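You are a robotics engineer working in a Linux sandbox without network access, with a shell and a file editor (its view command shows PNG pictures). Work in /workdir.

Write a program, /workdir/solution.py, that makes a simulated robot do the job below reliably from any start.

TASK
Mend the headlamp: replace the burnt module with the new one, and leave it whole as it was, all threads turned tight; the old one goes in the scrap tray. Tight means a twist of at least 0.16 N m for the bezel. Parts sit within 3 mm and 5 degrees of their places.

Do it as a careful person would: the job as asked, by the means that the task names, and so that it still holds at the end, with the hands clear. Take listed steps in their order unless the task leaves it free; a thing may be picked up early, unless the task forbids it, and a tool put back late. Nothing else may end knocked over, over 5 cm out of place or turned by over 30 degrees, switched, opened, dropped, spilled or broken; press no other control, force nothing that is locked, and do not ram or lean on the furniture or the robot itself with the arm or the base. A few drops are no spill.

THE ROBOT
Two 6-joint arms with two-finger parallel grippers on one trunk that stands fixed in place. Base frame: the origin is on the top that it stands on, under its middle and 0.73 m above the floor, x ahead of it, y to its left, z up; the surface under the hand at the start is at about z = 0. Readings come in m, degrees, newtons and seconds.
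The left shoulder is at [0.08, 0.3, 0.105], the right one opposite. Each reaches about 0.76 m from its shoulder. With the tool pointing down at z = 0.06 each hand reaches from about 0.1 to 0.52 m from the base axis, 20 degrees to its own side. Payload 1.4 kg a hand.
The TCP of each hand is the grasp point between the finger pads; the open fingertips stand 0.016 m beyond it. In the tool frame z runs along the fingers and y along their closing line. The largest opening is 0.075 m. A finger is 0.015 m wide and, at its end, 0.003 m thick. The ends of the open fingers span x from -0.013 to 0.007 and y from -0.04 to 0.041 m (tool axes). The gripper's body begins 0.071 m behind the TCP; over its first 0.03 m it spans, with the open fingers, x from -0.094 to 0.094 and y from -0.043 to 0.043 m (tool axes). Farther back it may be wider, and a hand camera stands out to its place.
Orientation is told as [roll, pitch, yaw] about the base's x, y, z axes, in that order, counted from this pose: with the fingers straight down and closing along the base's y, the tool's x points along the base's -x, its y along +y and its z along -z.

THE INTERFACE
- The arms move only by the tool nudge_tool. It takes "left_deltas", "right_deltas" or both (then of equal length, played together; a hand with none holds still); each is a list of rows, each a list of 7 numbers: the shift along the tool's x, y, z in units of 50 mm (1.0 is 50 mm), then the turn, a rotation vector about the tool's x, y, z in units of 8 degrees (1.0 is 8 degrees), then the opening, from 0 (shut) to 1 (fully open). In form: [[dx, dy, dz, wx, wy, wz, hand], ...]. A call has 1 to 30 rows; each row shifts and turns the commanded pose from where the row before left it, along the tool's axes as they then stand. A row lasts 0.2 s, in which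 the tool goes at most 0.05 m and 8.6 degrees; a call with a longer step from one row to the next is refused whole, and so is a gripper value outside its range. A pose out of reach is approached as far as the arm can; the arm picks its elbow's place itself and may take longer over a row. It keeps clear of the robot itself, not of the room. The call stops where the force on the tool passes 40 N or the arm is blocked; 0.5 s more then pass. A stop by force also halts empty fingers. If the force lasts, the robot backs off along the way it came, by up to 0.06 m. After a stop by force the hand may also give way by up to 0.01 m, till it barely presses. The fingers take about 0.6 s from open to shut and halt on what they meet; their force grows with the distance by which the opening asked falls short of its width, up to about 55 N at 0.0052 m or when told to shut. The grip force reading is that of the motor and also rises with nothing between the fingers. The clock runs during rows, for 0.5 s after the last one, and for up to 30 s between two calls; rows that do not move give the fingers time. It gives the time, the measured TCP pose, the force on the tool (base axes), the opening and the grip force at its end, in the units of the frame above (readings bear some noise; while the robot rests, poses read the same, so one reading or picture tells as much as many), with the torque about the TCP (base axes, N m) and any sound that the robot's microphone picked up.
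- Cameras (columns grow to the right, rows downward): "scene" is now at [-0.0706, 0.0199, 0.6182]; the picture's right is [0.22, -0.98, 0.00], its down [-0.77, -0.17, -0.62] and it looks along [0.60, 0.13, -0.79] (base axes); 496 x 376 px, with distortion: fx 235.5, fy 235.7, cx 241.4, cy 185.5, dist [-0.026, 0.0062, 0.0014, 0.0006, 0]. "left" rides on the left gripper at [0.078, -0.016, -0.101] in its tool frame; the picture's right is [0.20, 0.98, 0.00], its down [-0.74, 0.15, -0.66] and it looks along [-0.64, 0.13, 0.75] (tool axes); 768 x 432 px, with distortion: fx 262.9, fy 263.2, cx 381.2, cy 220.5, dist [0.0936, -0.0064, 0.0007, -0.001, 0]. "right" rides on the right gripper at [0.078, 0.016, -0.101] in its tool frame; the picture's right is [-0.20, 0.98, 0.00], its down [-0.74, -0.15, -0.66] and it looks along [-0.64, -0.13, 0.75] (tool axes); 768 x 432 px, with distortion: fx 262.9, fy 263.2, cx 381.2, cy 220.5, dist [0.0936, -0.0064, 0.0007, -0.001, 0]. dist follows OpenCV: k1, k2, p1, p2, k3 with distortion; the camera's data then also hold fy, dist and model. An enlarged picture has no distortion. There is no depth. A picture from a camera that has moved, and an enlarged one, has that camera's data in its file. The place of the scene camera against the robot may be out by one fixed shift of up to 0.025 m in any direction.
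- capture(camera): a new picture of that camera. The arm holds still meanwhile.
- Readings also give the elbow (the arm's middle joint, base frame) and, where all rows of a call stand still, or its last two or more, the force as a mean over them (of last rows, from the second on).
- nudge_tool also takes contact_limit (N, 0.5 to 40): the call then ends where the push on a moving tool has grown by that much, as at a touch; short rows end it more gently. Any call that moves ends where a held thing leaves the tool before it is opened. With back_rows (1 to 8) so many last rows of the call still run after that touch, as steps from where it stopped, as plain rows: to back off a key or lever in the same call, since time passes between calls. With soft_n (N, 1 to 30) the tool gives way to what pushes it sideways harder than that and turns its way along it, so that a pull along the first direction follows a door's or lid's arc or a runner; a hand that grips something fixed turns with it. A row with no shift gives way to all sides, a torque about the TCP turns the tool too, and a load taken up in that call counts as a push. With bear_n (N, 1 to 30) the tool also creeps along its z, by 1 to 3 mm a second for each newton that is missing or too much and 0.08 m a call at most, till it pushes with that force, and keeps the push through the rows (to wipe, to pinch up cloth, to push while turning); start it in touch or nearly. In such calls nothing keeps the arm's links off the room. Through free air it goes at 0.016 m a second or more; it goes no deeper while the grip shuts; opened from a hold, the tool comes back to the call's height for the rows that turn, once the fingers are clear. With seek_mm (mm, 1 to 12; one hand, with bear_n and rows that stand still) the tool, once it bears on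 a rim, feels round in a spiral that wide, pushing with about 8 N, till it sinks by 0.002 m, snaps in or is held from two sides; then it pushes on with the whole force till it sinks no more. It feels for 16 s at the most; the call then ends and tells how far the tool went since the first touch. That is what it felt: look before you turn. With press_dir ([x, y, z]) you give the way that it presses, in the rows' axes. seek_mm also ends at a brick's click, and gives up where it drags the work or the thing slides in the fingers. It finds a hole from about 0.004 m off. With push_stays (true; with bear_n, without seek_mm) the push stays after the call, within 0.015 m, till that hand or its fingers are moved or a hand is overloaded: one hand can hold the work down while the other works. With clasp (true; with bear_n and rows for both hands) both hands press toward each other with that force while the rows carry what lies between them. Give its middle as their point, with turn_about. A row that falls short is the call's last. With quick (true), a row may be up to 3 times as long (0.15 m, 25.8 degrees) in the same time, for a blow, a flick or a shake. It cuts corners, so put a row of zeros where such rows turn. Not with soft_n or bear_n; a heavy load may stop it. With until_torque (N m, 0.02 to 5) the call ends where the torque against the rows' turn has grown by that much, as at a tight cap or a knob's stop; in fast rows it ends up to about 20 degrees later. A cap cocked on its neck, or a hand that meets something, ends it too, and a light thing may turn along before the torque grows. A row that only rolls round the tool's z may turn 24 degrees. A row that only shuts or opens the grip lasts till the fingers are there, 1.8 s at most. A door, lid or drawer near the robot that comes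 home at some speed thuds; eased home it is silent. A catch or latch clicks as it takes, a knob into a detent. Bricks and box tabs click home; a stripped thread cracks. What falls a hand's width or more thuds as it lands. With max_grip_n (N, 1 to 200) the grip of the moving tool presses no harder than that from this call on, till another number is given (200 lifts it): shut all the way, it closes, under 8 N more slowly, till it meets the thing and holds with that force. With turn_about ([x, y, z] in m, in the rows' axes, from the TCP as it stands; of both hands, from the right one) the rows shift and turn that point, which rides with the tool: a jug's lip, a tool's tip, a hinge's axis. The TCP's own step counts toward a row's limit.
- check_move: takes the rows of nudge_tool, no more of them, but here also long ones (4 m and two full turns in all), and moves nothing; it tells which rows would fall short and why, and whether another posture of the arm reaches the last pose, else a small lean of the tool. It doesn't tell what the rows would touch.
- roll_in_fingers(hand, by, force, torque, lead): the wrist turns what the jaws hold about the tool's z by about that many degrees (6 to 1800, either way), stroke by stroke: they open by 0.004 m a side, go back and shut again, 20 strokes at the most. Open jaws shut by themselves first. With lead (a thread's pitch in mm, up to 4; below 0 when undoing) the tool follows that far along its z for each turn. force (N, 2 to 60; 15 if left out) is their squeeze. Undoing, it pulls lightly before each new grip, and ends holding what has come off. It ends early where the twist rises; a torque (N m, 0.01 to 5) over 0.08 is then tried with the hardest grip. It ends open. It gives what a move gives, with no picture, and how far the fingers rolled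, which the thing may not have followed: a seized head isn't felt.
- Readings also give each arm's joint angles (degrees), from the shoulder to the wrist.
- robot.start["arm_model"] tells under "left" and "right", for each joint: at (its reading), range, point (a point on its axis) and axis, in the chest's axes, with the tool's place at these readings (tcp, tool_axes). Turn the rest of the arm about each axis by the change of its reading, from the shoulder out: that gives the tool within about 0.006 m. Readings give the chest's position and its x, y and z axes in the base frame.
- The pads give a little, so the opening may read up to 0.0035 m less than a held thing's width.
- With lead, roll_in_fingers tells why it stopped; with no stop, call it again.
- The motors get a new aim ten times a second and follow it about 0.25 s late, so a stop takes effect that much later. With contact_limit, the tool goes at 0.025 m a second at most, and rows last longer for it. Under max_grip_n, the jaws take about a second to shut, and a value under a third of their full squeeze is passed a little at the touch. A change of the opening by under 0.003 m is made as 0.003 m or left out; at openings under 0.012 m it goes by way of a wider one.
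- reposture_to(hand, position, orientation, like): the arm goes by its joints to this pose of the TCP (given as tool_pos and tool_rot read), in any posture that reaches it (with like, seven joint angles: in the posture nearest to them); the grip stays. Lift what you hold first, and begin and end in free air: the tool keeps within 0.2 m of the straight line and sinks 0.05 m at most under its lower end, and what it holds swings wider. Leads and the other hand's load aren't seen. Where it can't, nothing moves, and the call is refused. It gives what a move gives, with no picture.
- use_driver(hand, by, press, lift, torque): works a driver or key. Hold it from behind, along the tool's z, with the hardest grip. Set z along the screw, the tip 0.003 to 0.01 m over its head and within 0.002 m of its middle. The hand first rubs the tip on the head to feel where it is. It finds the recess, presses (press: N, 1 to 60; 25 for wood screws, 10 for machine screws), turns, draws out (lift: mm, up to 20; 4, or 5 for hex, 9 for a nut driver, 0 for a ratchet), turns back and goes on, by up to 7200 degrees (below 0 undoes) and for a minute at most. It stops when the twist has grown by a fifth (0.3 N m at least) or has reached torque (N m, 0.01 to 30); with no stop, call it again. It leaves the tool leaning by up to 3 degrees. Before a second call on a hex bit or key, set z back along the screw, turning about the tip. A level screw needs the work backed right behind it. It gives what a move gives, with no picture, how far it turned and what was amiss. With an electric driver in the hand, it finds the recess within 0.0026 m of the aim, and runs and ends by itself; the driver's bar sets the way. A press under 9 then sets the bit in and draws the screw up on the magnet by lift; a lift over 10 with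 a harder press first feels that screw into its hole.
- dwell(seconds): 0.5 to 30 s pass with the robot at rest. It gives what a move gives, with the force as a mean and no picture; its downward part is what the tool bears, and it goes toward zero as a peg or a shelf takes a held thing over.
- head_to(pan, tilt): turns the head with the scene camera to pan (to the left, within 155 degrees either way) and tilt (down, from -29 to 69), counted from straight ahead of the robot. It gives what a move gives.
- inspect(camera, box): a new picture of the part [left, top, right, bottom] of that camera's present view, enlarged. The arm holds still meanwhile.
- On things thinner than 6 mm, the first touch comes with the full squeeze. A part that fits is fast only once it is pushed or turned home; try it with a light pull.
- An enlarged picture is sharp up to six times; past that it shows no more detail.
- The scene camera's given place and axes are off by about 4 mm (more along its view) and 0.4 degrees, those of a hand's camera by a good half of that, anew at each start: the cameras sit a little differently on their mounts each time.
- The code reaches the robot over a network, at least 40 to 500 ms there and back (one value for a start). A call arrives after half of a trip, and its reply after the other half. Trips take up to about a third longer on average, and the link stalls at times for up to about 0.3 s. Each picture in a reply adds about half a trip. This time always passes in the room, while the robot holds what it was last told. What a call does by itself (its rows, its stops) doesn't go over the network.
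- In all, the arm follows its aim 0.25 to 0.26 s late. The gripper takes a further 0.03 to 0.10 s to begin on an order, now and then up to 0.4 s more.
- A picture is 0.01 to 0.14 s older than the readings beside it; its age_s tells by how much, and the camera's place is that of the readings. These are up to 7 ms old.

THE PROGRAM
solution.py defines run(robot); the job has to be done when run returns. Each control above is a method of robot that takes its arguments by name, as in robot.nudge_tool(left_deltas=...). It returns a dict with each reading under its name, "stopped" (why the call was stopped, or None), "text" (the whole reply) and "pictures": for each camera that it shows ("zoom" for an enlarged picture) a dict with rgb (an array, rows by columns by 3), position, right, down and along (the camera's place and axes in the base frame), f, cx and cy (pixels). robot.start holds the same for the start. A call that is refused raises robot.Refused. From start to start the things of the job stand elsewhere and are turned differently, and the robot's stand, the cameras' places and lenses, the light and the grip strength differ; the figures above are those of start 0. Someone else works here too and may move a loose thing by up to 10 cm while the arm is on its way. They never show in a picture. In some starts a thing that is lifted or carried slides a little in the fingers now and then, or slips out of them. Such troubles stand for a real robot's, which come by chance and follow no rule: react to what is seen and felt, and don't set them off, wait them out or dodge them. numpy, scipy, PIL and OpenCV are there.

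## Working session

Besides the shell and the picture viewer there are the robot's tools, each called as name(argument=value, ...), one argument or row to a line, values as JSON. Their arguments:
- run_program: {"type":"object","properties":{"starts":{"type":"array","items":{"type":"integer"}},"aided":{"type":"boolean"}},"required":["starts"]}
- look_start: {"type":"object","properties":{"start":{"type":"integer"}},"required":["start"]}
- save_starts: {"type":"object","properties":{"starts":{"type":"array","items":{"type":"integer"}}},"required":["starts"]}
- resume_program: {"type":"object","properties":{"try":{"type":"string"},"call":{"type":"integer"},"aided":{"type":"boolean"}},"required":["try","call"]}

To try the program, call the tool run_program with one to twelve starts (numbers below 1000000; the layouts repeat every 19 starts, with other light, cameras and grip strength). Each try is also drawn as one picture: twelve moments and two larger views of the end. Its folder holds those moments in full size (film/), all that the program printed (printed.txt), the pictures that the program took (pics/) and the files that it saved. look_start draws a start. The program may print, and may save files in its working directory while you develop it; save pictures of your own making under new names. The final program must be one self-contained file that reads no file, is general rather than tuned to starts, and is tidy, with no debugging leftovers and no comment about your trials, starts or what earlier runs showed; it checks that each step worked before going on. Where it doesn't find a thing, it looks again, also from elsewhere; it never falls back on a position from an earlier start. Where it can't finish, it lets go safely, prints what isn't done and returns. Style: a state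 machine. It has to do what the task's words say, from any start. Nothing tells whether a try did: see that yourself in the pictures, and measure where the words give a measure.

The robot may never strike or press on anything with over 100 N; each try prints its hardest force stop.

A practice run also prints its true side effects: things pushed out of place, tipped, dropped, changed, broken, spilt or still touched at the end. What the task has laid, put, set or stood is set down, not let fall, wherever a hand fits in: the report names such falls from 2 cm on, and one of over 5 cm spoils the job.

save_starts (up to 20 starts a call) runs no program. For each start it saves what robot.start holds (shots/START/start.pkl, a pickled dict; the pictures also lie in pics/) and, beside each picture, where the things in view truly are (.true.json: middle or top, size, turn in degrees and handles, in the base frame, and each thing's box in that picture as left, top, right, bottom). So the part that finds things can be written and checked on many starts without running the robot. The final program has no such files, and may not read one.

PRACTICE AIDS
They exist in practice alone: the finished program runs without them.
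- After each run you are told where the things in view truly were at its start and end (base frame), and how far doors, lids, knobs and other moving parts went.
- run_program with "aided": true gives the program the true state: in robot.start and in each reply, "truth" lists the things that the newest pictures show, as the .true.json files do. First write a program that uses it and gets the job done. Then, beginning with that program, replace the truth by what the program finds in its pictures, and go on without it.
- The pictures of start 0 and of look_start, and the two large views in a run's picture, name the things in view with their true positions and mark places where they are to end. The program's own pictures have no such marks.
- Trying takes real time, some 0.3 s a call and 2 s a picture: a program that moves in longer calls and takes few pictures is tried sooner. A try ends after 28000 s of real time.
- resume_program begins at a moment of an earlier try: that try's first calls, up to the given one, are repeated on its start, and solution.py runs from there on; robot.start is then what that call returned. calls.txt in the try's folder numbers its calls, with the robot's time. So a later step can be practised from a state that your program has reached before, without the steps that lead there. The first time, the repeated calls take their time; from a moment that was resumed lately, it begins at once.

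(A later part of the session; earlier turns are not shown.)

run_program(
  starts=[6,2,10,13,3,18],
  aided=true,
)

```text
start 6: the program ran to its end; ended at 260 s after 167 calls; force stops 0; side effects: none; picture: runs/021_start6/film.png
truly, at the start (base frame, m): new module middle [0.434, -0.12, 0.023], turned -35.0 degrees; lens middle [0.32, -0.05, 0.08], turned -90.0 degrees; bezel middle [0.32, -0.05, 0.067], turned -90.0 degrees; scrap tray top [0.415, 0.135, 0.016], turned -90.0 degrees; scrap tray middle [0.415, 0.135, 0.022], turned -90.0 degrees; headlamp board middle [0.365, -0.05, 0.012], turned -90.0 degrees; headlamp body middle [0.319, -0.05, 0.031], turned -90.0 degrees; headlamp leaflet middle [0.633, -0.05, 0.133], turned -90.0 degrees
truly, at the end (base frame, m): new module middle [0.434, -0.12, 0.023], turned -35.0 degrees; reflector middle [0.245, -0.071, 0.024], turned -82.0 degrees; lens middle [0.245, -0.071, 0.037], turned -81.0 degrees; bezel middle [0.245, -0.171, 0.036], turned -9.0 degrees; burnt module middle [0.416, 0.137, 0.027], turned -119.0 degrees; scrap tray top [0.415, 0.135, 0.016], turned -90.0 degrees; scrap tray middle [0.415, 0.135, 0.022], turned -90.0 degrees; headlamp body middle [0.319, -0.05, 0.031], turned -89.0 degrees; headlamp board middle [0.365, -0.05, 0.012], turned -90.0 degrees
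Trying to put the burnt module in the scrap tray: the burnt module does not stand where it was put.

start 2: the program ran to its end; ended at 561 s after 388 calls; force stops 0; side effects: none; picture: runs/021_start2/film.png
truly, at the start (base frame, m): new module middle [0.424, -0.172, 0.023], turned -56.0 degrees; lens middle [0.32, 0.0, 0.08], turned -90.0 degrees; bezel middle [0.32, 0.0, 0.067], turned -90.0 degrees; scrap tray top [0.415, 0.185, 0.016], turned -90.0 degrees; scrap tray middle [0.415, 0.185, 0.022], turned -90.0 degrees; headlamp board middle [0.365, 0.0, 0.012], turned -90.0 degrees; headlamp body middle [0.319, 0.0, 0.031], turned -90.0 degrees; headlamp leaflet middle [0.633, 0.0, 0.133], turned -90.0 degrees
truly, at the end (base frame, m): lens middle [0.32, 0.001, 0.08], turned -90.0 degrees; bezel middle [0.32, 0.0, 0.067], turned 29.0 degrees; burnt module middle [0.417, 0.186, 0.027], turned -57.0 degrees; scrap tray top [0.415, 0.185, 0.016], turned -90.0 degrees; scrap tray middle [0.415, 0.185, 0.022], turned -90.0 degrees; headlamp body middle [0.319, 0.0, 0.031], turned -91.0 degrees; headlamp board middle [0.365, 0.0, 0.012], turned -90.0 degrees

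start 10: the program ran to its end; ended at 104 s after 57 calls; force stops 0; side effects: none; picture: runs/021_start10/film.png
truly, at the start (base frame, m): new module middle [0.42, -0.013, 0.023], turned 131.0 degrees; lens middle [0.32, 0.05, 0.08], turned -90.0 degrees; bezel middle [0.32, 0.05, 0.067], turned -90.0 degrees; scrap tray top [0.415, 0.235, 0.016], turned -90.0 degrees; scrap tray middle [0.415, 0.235, 0.022], turned -90.0 degrees; headlamp board middle [0.365, 0.05, 0.012], turned -90.0 degrees; headlamp body middle [0.319, 0.05, 0.031], turned -90.0 degrees; headlamp leaflet middle [0.633, 0.05, 0.133], turned -90.0 degrees
truly, at the end (base frame, m): new module middle [0.42, -0.013, 0.023], turned 131.0 degrees; lens middle [0.32, 0.05, 0.08], turned -89.0 degrees; bezel middle [0.32, 0.05, 0.069], turned -50.0 degrees; scrap tray top [0.415, 0.235, 0.016], turned -90.0 degrees; scrap tray middle [0.415, 0.235, 0.022], turned -90.0 degrees; headlamp body middle [0.319, 0.05, 0.031], turned -89.0 degrees; headlamp board middle [0.365, 0.05, 0.012], turned -90.0 degrees
Trying to unscrew the bezel: the bezel is not between the fingers.

start 13: the program ran to its end; ended at 53 s after 31 calls; force stops 0; side effects: none; picture: runs/021_start13/film.png
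truly, at the start (base frame, m): new module middle [0.391, -0.026, 0.023], turned -45.0 degrees; lens middle [0.27, 0.1, 0.08], turned -90.0 degrees; bezel middle [0.27, 0.1, 0.067], turned -90.0 degrees; scrap tray top [0.365, 0.285, 0.016], turned -90.0 degrees; scrap tray middle [0.365, 0.285, 0.022], turned -90.0 degrees; headlamp board middle [0.315, 0.1, 0.012], turned -90.0 degrees; headlamp body middle [0.269, 0.1, 0.031], turned -90.0 degrees; headlamp leaflet middle [0.583, 0.1, 0.133], turned -90.0 degrees
truly, at the end (base frame, m): new module middle [0.391, -0.026, 0.023], turned -45.0 degrees; lens middle [0.27, 0.1, 0.08], turned -90.0 degrees; bezel middle [0.27, 0.1, 0.067], turned -90.0 degrees; scrap tray top [0.365, 0.285, 0.016], turned -90.0 degrees; scrap tray middle [0.365, 0.285, 0.022], turned -90.0 degrees; headlamp body middle [0.269, 0.1, 0.031], turned -90.0 degrees; headlamp board middle [0.315, 0.1, 0.012], turned -90.0 degrees; headlamp leaflet middle [0.583, 0.1, 0.133], turned -90.0 degrees
Trying to unscrew the bezel: the bezel is not between the fingers.

start 3: the program ran to its end; ended at 585 s after 378 calls; force stops 0; side effects: none; picture: runs/021_start3/film.png
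truly, at the start (base frame, m): new module middle [0.386, -0.207, 0.023], turned 118.0 degrees; lens middle [0.27, -0.05, 0.08], turned -90.0 degrees; bezel middle [0.27, -0.05, 0.067], turned -90.0 degrees; scrap tray top [0.374, -0.081, 0.016], turned -142.0 degrees; scrap tray middle [0.374, -0.081, 0.022], turned -142.0 degrees; headlamp board middle [0.315, -0.05, 0.012], turned -90.0 degrees; headlamp body middle [0.269, -0.05, 0.031], turned -90.0 degrees; headlamp leaflet middle [0.583, -0.05, 0.133], turned -90.0 degrees
truly, at the end (base frame, m): new module middle [0.269, -0.05, 0.054], turned 153.0 degrees; lens middle [0.268, -0.05, 0.08], turned -91.0 degrees; bezel middle [0.27, -0.05, 0.067], turned 25.0 degrees; burnt module middle [0.376, -0.082, 0.027], turned -167.0 degrees; scrap tray top [0.374, -0.081, 0.016], turned -142.0 degrees; scrap tray middle [0.374, -0.081, 0.022], turned -142.0 degrees; headlamp body middle [0.269, -0.05, 0.031], turned -91.0 degrees; headlamp board middle [0.315, -0.05, 0.012], turned -90.0 degrees; headlamp leaflet middle [0.583, -0.05, 0.133], turned -90.0 degrees

start 18: the program ran to its end; ended at 101 s after 55 calls; force stops 0; side effects: none; picture: runs/021_start18/film.png
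truly, at the start (base frame, m): new module middle [0.394, 0.005, 0.023], turned 124.0 degrees; lens middle [0.32, 0.05, 0.08], turned -90.0 degrees; bezel middle [0.32, 0.05, 0.067], turned -90.0 degrees; scrap tray top [0.415, 0.235, 0.016], turned -90.0 degrees; scrap tray middle [0.415, 0.235, 0.022], turned -90.0 degrees; headlamp board middle [0.365, 0.05, 0.012], turned -90.0 degrees; headlamp body middle [0.319, 0.05, 0.031], turned -90.0 degrees; headlamp leaflet middle [0.633, 0.05, 0.133], turned -90.0 degrees
truly, at the end (base frame, m): new module middle [0.394, 0.005, 0.023], turned 124.0 degrees; lens middle [0.32, 0.05, 0.08], turned -89.0 degrees; bezel middle [0.32, 0.05, 0.069], turned -50.0 degrees; scrap tray top [0.415, 0.235, 0.016], turned -90.0 degrees; scrap tray middle [0.415, 0.235, 0.022], turned -90.0 degrees; headlamp body middle [0.319, 0.05, 0.031], turned -89.0 degrees; headlamp board middle [0.365, 0.05, 0.012], turned -90.0 degrees
Trying to unscrew the bezel: the bezel is not between the fingers.
```

```bash
cd /workdir; for s in 6 2 10 13 3 18; do tail -1 runs/021_start$s/dbg.txt; done; tail -12 runs/021_start6/dbg.txt | cut -c1-170; echo; tail -14 runs/021_start10/dbg.txt| cut -c1-170; echo; tail -32 runs/021_start13/dbg.txt| cut -c1-170; echo; tail -10 runs/021_start18/dbg.txt| cut -c1-170
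```

```text
[167 260s] END real 453
[388 561s] END real 978
[57 104s] END real 182
[31 52s] END real 79
[378 585s] END real 1007
[55 101s] END real 172
[161 253s] move l foot [411.9 139.9  16.0] tilt 0.2 spin 0 err [-0.2 -0.0  1.5] F [0.5, -1.5, 0.8] tw 0.0 w 0.0228
[162 254s]       TRUTH burnt module [416.0 137.0  16.0] tilt 0 yaw -119.0
[162 254s] open l foot [412.1 140.2  14.6] tilt 0.2 spin 0 err [-0.1  0.3  0.1] F [0.1, -0.9, 1.3] tw 0.02 w 0.0408 0.0
[163 256s] move l foot [410.9 141.8  62.1] tilt 0.5 spin 0 err [-1.0  1.4 -2.0] F [-5.2, 2.3, -2.3] tw 0.03 w 0.0408
[164 256s]   look False jump [0.0 0.0 0.0] dq [-0.8  0.6  1.1  3.2 -0.7  2.2]
[165 256s]     fit burnt module [410.0 143.2  17.9] tilt [-0.1 -0.1] sup [0.73, 0.63, 0.61] share 0.31
[165 256s]     fit burnt module [411.0 142.8  16.3] tilt [ 0.1 -0.1] sup [0.73, 0.63, 0.61] share 0.30
[165 256s]     fit burnt module [410.4 141.5  15.9] tilt [ 0.1 -0.3] sup [0.73, 0.63, 0.61] share 0.26
[165 256s] !!!! TROUBLE the burnt module does not stand where it was put
[166 257s] move l foot [412.0 142.2  63.3] tilt 0.2 spin 0 err [ 1.1  0.4 -0.8] F [3.8, -2.5, 1.1] tw -0.02 w 0.0408
[167 260s] move l foot [303.6 394.5 150.5] tilt 0.5 spin 0 err [-0.2  2.3  0.5] F [1.1, -0.5, -1.5] tw -0.01 w 0.0408
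[167 260s] END real 453

[46 75s] close l foot [319.4  49.8  43.1] tilt 0.1 spin 100 err [ 0.4  0.8 -0.2] F [1.2, -0.2, 0.4] tw -0.03 w 0.0458 26.0
[47 82s]       TRUTH bezel [320.0  50.0  45.0] tilt 0 yaw -56.0
[48 83s] move l foot [319.8  51.4  43.7] tilt 0.5 spin -100 err [1.1 2.1 0.5] F [1.7, 0.5, -0.7] tw -0.06 w 0.0456
[49 84s] open l foot [319.8  51.4  43.7] tilt 0.5 spin -100 err [1.1 2.1 0.5] F [0.6, -1.3, -0.3] tw -0.03 w 0.0746 0.0
[51 91s] move l foot [318.7  49.6  43.1] tilt 0.2 spin 100 err [ 0.0  0.6 -0.1] F [2.0, -2.1, 1.4] tw 0.03 w 0.0746
[52 94s] shake l foot [318.7  49.4  43.3] tilt 0.2 spin 100 err [-0.1  0.3  0.0] F [1.2, 0.5, -0.2] tw -0.02 w 0.0746
[53 94s]   look True jump [-0.4 -0.3 -0.0] dq [-0.3  1.0  0.0  2.6  0.7  0.7]
[54 94s]     fit bezel [318.7  48.4  44.0] tilt [0.2 0.4] sup [0.61, 0.58, 0.51] share 0.53
[54 94s]     fit bezel [318.7  48.4  44.0] tilt [0.2 0.4] sup [0.61, 0.58, 0.51] share 0.53
[54 94s]     fit bezel [318.7  48.4  44.0] tilt [0.2 0.4] sup [0.61, 0.58, 0.51] share 0.53
[54 94s] !!!! TROUBLE the bezel is not between the fingers
[55 96s] move l foot [319.2  49.3  91.9] tilt 0.1 spin 100 err [0.9 0.1 0.1] F [-1.5, 1.4, -2.3] tw 0.01 w 0.0746
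[57 104s] move l foot [300.2 398.9 148.7] tilt 0.3 spin 0 err [ 0.6 -0.1 -1.3] F [-1.6, -0.4, -1.6] tw -0.04 w 0.0746
[57 104s] END real 182

[13 22s]   look True jump [-1.8 21.7 -1.7] dq [-0.1 -0.0  0.3  0.7  2.1 -1.0]
[14 26s] move l foot [272.4 131.3 169.8] tilt 0.3 spin 50 err [-1.4  1.3 -0.2] F [1.8, -0.4, 0.6] tw 0.01 w 0.075
[15 26s]   look True jump [-0.1 -0.6 -0.0] dq [ 0.0 -0.0  0.3  0.8  2.1 -0.9]
[16 29s] move l foot [272.3 129.9 168.8] tilt 0.3 spin 0 err [-1.5 -0.1 -1.2] F [-2.4, 1.0, -0.5] tw -0.05 w 0.075
[17 29s]   look True jump [-2.1  0.3  0.9] dq [ 1.0 -0.8  1.1  0.9  2.1  0.0]
[18 29s]     fit bezel [270.3 100.7  42.4] tilt [-0.2  0.3] sup [0.62, 0.57, 0.53] share 0.73
[18 29s]     fit bezel [270.3 100.7  42.4] tilt [-0.2  0.3] sup [0.62, 0.57, 0.53] share 0.73
[18 29s]     fit bezel [270.3 100.7  42.4] tilt [-0.2  0.3] sup [0.62, 0.57, 0.53] share 0.73
[18 29s]   find_tray 0 [367.1 287.9  16.0]
[18 29s]     nospot new module
[18 29s]     nospot new module
[18 29s]     nospot new module
[18 29s]   find new module 17 [392.5 -26.5  12.0]
[18 29s] ===== UNSCREW
[19 34s] move l foot [269.2 100.7  90.6] tilt 0.3 spin 100 err [-1.2  0.2 -0.5] F [0.8, -1.0, -0.1] tw 0.04 w 0.075
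[20 35s] open l foot [269.1 100.8  90.6] tilt 0.3 spin 100 err [-1.3  0.2 -0.5] F [1.5, -1.6, 0.4] tw 0.03 w 0.075 0.2
[21 35s]   look True jump [ 0.0  1.9 -0.3] dq [ 1.5 -0.5  0.9  0.9  2.1  0.8]
[22 35s]     fit bezel [269.2 101.2  42.9] tilt [0.1 0.5] sup [0.6, 0.51, 0.51] share 0.67
[22 35s]     fit bezel [269.2 101.2  42.9] tilt [0.1 0.5] sup [0.6, 0.51, 0.51] share 0.67
[22 35s]     fit bezel [269.2 101.2  42.9] tilt [0.1 0.5] sup [0.6, 0.51, 0.51] share 0.67
[23 37s] move l foot [268.1 101.3  90.0] tilt 0.0 spin 100 err [-1.1  0.1 -0.2] F [1.1, -0.9, 0.4] tw 0.02 w 0.075
[24 39s] move l foot [268.3 101.6  41.0] tilt 0.4 spin 100 err [-0.8  0.3 -1.9] F [-0.4, 0.6, 0.7] tw 0.01 w 0.075
[25 40s] move l foot [268.7 102.1  41.4] tilt 0.4 spin 100 err [-0.4  0.8 -1.5] F [1.4, -0.9, 0.7] tw 0.01 w 0.075
[26 42s] shake l foot [268.0 102.6  42.0] tilt 0.3 spin 100 err [-1.1  1.3 -0.9] F [-0.4, -0.2, -0.9] tw 0.0 w 0.075
[27 42s]   look True jump [ 0.2 -0.1 -0.2] dq [ 1.6 -0.6  1.0  0.9  2.1  0.9]
[28 42s]     fit bezel [269.2 101.8  43.1] tilt [0.1 0.4] sup [0.6, 0.54, 0.53] share 0.54
[28 42s]     fit bezel [269.2 101.8  43.1] tilt [0.1 0.4] sup [0.6, 0.54, 0.53] share 0.54
[28 42s]     fit bezel [269.2 101.8  43.1] tilt [0.1 0.4] sup [0.6, 0.54, 0.53] share 0.54
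[28 42s] !!!! TROUBLE the bezel is not between the fingers
[29 45s] move l foot [268.6 102.7  91.3] tilt 0.1 spin 100 err [ 0.3  0.1 -0.2] F [-0.1, 0.2, -1.2] tw -0.04 w 0.075
[31 52s] move l foot [302.1 374.2 150.0] tilt 0.6 spin 0 err [-1.3 -0.3  0.0] F [-2.0, -1.3, -1.7] tw -0.02 w 0.075
[31 52s] END real 79

[47 81s] open l foot [318.6  50.8  42.7] tilt 0.6 spin -100 err [ 0.1  1.4 -0.2] F [1.2, -0.1, -0.2] tw -0.02 w 0.0748 0.2
[49 89s] move l foot [317.3  49.5  42.4] tilt 0.3 spin 100 err [-1.0  0.2 -0.6] F [1.5, -1.4, -0.8] tw 0.06 w 0.0748
[50 92s] shake l foot [317.0  48.9  41.8] tilt 0.1 spin 100 err [-1.2 -0.3 -1.1] F [-1.2, 1.4, -0.7] tw -0.02 w 0.0748
[51 92s]   look True jump [ 0.2 -0.5  0.1] dq [ 0.1  1.2 -1.0  0.1  1.0 -2.2]
[52 92s]     fit bezel [318.4  48.6  43.8] tilt [0.1 0.2] sup [0.59, 0.57] share 0.51
[52 92s]     fit bezel [318.4  48.6  43.8] tilt [0.1 0.2] sup [0.59, 0.57] share 0.52
[52 92s] !!!! TROUBLE the bezel is not between the fingers
[53 94s] move l foot [317.3  48.7  90.9] tilt 0.1 spin 100 err [ 0.1  0.2 -0.7] F [-0.9, 2.6, -1.7] tw -0.03 w 0.0748
[55 101s] move l foot [291.1 395.3 149.0] tilt 0.3 spin 0 err [ 0.5 -0.2 -1.0] F [-4.3, -0.1, -2.5] tw -0.02 w 0.0748
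[55 101s] END real 172
```

View /workdir/runs/021_start2/film.png

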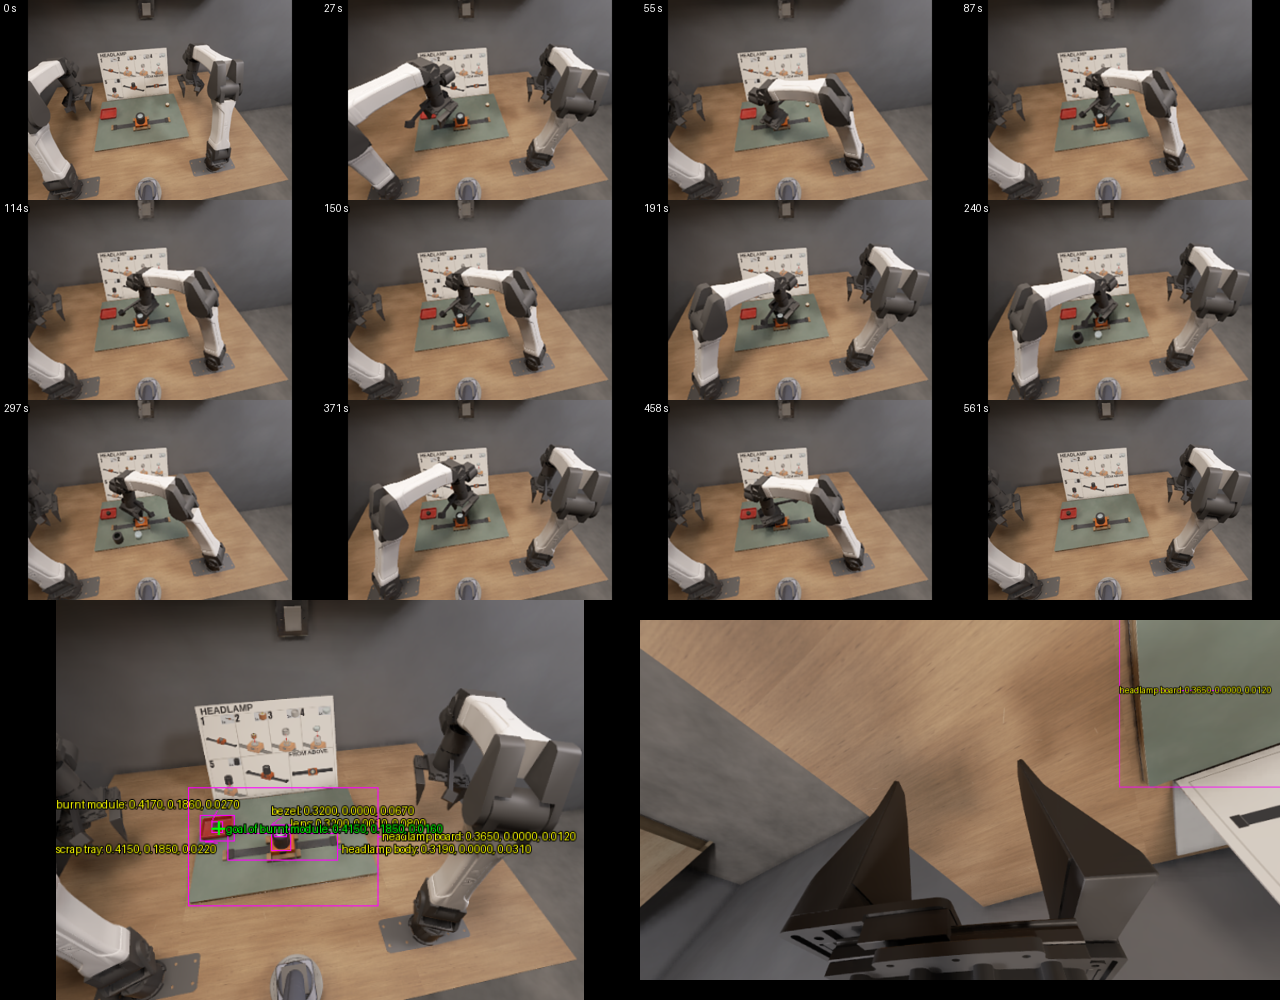

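```bash
cd /workdir; python3 vf.py 021_start10 54 021_start13 28 22 021_start18 52 021_start6 164 165
```

```text
(no output)
```

View /workdir/pics/m.png

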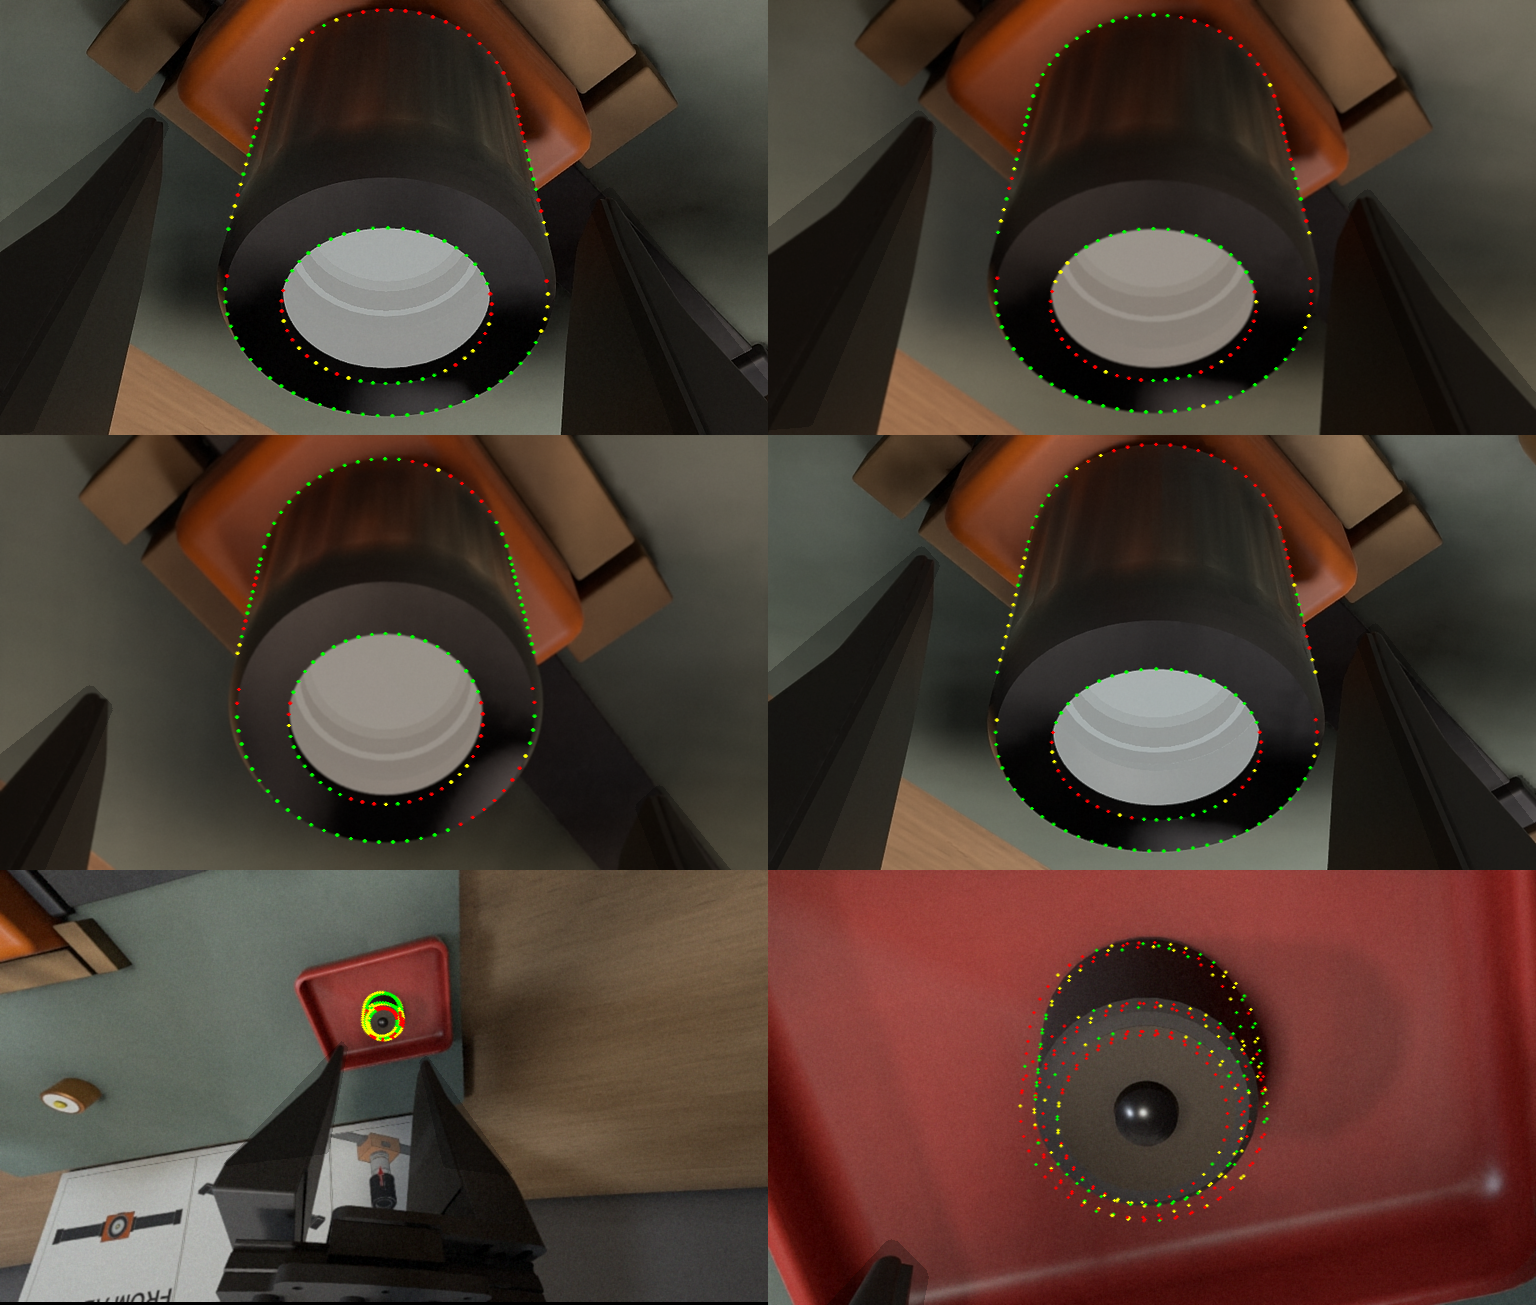

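```bash
cd /workdir; awk '/===== SCRAP_OLD/{f=1} f' runs/021_start6/dbg.txt | cut -c1-170; grep -c "look False" runs/021_*/dbg.txt; grep "look" runs/021_start6/dbg.txt | head -8
```

```text
[136 221s] ===== SCRAP_OLD
[136 221s] PLAN burnt module left lean 0 [-60, 0]
[137 226s] move r foot [ 308.9 -389.8  148.5] tilt 0.3 spin 0 err [-0.2 -2.0 -1.5] F [0.8, 0.8, -0.4] tw 0.01 w 0.0517
[138 230s] move l foot [319.3 -48.8  65.1] tilt 0.6 spin -60 err [-1.2  0.4  0.6] F [-3.1, 5.0, -1.8] tw 0.02 w 0.075
[139 231s] open l foot [319.0 -49.4  65.3] tilt 0.3 spin -60 err [-1.6 -0.3  0.8] F [-1.4, 1.3, -0.4] tw 0.01 w 0.052 0.1
[140 231s]   look True jump [ 4.4  3.4 -0.2] dq [-0.5  0.5  1.2  3.2 -0.8  2.7]
[141 231s]     fit neck [319.7 -49.4  43.2] tilt [-0.3 -0.1] sup [0.8, 0.76, 0.73] share 0.77
[141 231s]     fit neck [319.7 -49.4  43.2] tilt [-0.3 -0.1] sup [0.8, 0.76, 0.73] share 0.78
[141 231s]     fit neck [319.7 -49.4  43.2] tilt [-0.3 -0.1] sup [0.8, 0.76, 0.73] share 0.77
[142 233s] move l foot [318.6 -50.8  64.3] tilt 0.3 spin -60 err [-1.0 -1.4 -0.8] F [1.7, -1.0, 0.6] tw -0.03 w 0.052
[143 234s] move l foot [318.6 -49.1  40.3] tilt 0.5 spin -60 err [-0.9  0.2 -2.9] F [2.5, -3.5, 0.6] tw 0.01 w 0.052
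[144 237s] shake l foot [319.2 -49.7  40.9] tilt 0.1 spin -60 err [-0.5 -0.4 -2.1] F [-0.7, 0.3, -1.6] tw -0.01 w 0.052
[145 237s]   look True jump [-0.2  0.1 -0.5] dq [-0.7  0.6  1.0  3.2 -0.8  2.4]
[146 237s]     fit neck [319.8 -49.1  43.2] tilt [-0.2  0.0] sup [0.76, 0.72, 0.66] share 0.81
[146 237s]     fit neck [319.8 -49.1  43.2] tilt [-0.2  0.0] sup [0.76, 0.72, 0.66] share 0.81
[146 237s]     fit neck [319.8 -49.1  43.2] tilt [-0.2  0.0] sup [0.76, 0.72, 0.66] share 0.81
[147 240s] shake l foot [319.8 -49.6  43.5] tilt 0.1 spin -60 err [-0.0 -0.5  0.5] F [1.3, -2.3, 0.7] tw -0.01 w 0.052
[148 240s]   look True jump [-0.4 -0.3  0.0] dq [-0.8  0.6  1.0  3.3 -0.8  2.2]
[149 240s]     fit neck [319.9 -49.1  43.1] tilt [-0.3  0.1] sup [0.76, 0.72, 0.7] share 0.81
[149 240s]     fit neck [319.9 -49.1  43.1] tilt [-0.3  0.1] sup [0.76, 0.72, 0.7] share 0.82
[149 240s]     fit neck [319.9 -49.1  43.1] tilt [-0.3  0.1] sup [0.76, 0.72, 0.7] share 0.82
[150 244s] close l foot [319.5 -49.4  43.6] tilt 0.1 spin -60 err [ 0.2 -0.1  0.6] F [0.5, -1.0, 0.6] tw 0.01 w 0.0228 13.3
[151 245s]       TRUTH burnt module [319.0 -50.0  67.0] tilt 0 yaw -89.0
[151 245s] move l foot [319.1 -47.8  66.8] tilt 0.2 spin -60 err [-0.6  1.2 -1.8] F [-4.2, 4.7, -3.2] tw 0.01 w 0.0228
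[152 245s]   look True jump [-0.4 -0.9  0.6] dq [-0.8  0.6  1.1  3.2 -0.7  2.2]
[153 245s]     fit burnt module [316.7 -49.2  72.5] tilt [-1.6 -0.1] sup [0.52, 0.45, 0.45] share 0.68
[153 245s]     fit burnt module [316.7 -49.2  72.4] tilt [-1.6 -0.1] sup [0.52, 0.45, 0.45] share 0.67
[153 245s]     fit burnt module [316.2 -49.9  67.5] tilt [-0.8  0.6] sup [0.52, 0.45, 0.45] share 0.43
[154 248s]       TRUTH burnt module [421.0 135.0  72.0] tilt 0 yaw -119.0
[154 248s] move l foot [417.4 139.3  69.7] tilt 0.3 spin 0 err [-0.7  2.1  1.1] F [-4.9, 2.3, -2.7] tw 0.02 w 0.0228
[155 248s]   look False jump [0.0 0.0 0.0] dq [-0.8  0.6  1.1  3.2 -0.7  2.2]
[155 248s]   find_tray 155 [412.1 139.9  16.0]
[156 249s]       TRUTH burnt module [414.0 138.0  66.0] tilt 1 yaw -119.0
[156 249s] move l foot [411.3 141.9  64.7] tilt 0.8 spin 0 err [-0.5  1.7 -4.0] F [3.7, -1.4, 0.9] tw 0.04 w 0.0228
[157 251s]       TRUTH burnt module [416.0 137.0  31.0] tilt 1 yaw -119.0
[157 251s] move l foot [412.7 140.2  28.8] tilt 0.3 spin 0 err [0.5 0.2 0.8] F [2.4, -1.1, 2.1] tw 0.04 w 0.0228
[158 251s]       TRUTH burnt module [416.0 137.0  31.0] tilt 0 yaw -119.0
[158 251s]   look False jump [0.0 0.0 0.0] dq [-0.8  0.6  1.1  3.2 -0.7  2.2]
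[159 251s]     fit burnt module [410.9 141.4  33.7] tilt [-2.1 -0.9] sup [0.65, 0.61, 0.54] share 0.72
[159 251s]     fit burnt module [411.3 142.7  32.0] tilt [-0.5 -4.6] sup [0.65, 0.61, 0.54] share 0.68
[159 251s]     fit burnt module [411.1 141.2  33.3] tilt [-2.1 -0.6] sup [0.65, 0.61, 0.54] share 0.70
[160 252s]       TRUTH burnt module [415.0 137.0  25.0] tilt 0 yaw -119.0
[160 252s] move l foot [411.3 140.1  22.1] tilt 0.2 spin 0 err [-0.8  0.1  0.1] F [-0.4, 0.1, -0.2] tw -0.01 w 0.0228
[161 253s]       TRUTH burnt module [416.0 137.0  19.0] tilt 0 yaw -119.0
[161 253s] move l foot [411.9 139.9  16.0] tilt 0.2 spin 0 err [-0.2 -0.0  1.5] F [0.5, -1.5, 0.8] tw 0.0 w 0.0228
[162 254s]       TRUTH burnt module [416.0 137.0  16.0] tilt 0 yaw -119.0
[162 254s] open l foot [412.1 140.2  14.6] tilt 0.2 spin 0 err [-0.1  0.3  0.1] F [0.1, -0.9, 1.3] tw 0.02 w 0.0408 0.0
[163 256s] move l foot [410.9 141.8  62.1] tilt 0.5 spin 0 err [-1.0  1.4 -2.0] F [-5.2, 2.3, -2.3] tw 0.03 w 0.0408
[164 256s]   look False jump [0.0 0.0 0.0] dq [-0.8  0.6  1.1  3.2 -0.7  2.2]
[165 256s]     fit burnt module [410.0 143.2  17.9] tilt [-0.1 -0.1] sup [0.73, 0.63, 0.61] share 0.31
[165 256s]     fit burnt module [411.0 142.8  16.3] tilt [ 0.1 -0.1] sup [0.73, 0.63, 0.61] share 0.30
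[165 256s]     fit burnt module [410.4 141.5  15.9] tilt [ 0.1 -0.3] sup [0.73, 0.63, 0.61] share 0.26
[165 256s] !!!! TROUBLE the burnt module does not stand where it was put
[166 257s] move l foot [412.0 142.2  63.3] tilt 0.2 spin 0 err [ 1.1  0.4 -0.8] F [3.8, -2.5, 1.1] tw -0.02 w 0.0408
[167 260s] move l foot [303.6 394.5 150.5] tilt 0.5 spin 0 err [-0.2  2.3  0.5] F [1.1, -0.5, -1.5] tw -0.01 w 0.0408
[167 260s] END real 453
runs/021_start10/dbg.txt:0
runs/021_start13/dbg.txt:0
runs/021_start18/dbg.txt:0
runs/021_start2/dbg.txt:0
runs/021_start3/dbg.txt:0
runs/021_start6/dbg.txt:3
[5 7s]   look True jump [-4.4  9.3 -3.5] dq [-1.0  0.8  0.7  2.6 -0.6  2.0]
[7 11s]   look True jump [-0.9  1.7 -0.5] dq [-0.3  0.8  0.8  3.1 -0.9  3.0]
[9 13s]   look True jump [-1.4  0.1  0.0] dq [ 0.4  0.4  1.3  3.0 -0.8  3.7]
[13 22s]   look True jump [-3.9 -3.5  0.9] dq [ 0.4 -0.0  0.1  0.5  1.8 -0.3]
[15 26s]   look True jump [-0.9  0.3  0.0] dq [ 0.3  0.1  0.0  0.6  1.8 -0.7]
[17 28s]   look True jump [ 1.0 -0.7  0.1] dq [ 0.2  0.1 -0.0  0.6  1.8 -0.7]
[21 34s]   look True jump [-0.6  0.5  0.0] dq [ 0.2  0.1 -0.0  0.6  1.9 -0.8]
[27 41s]   look True jump [ 0.7 -1.8 -0.6] dq [-0.4  0.3 -0.1  0.7  1.9 -1.4]
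```

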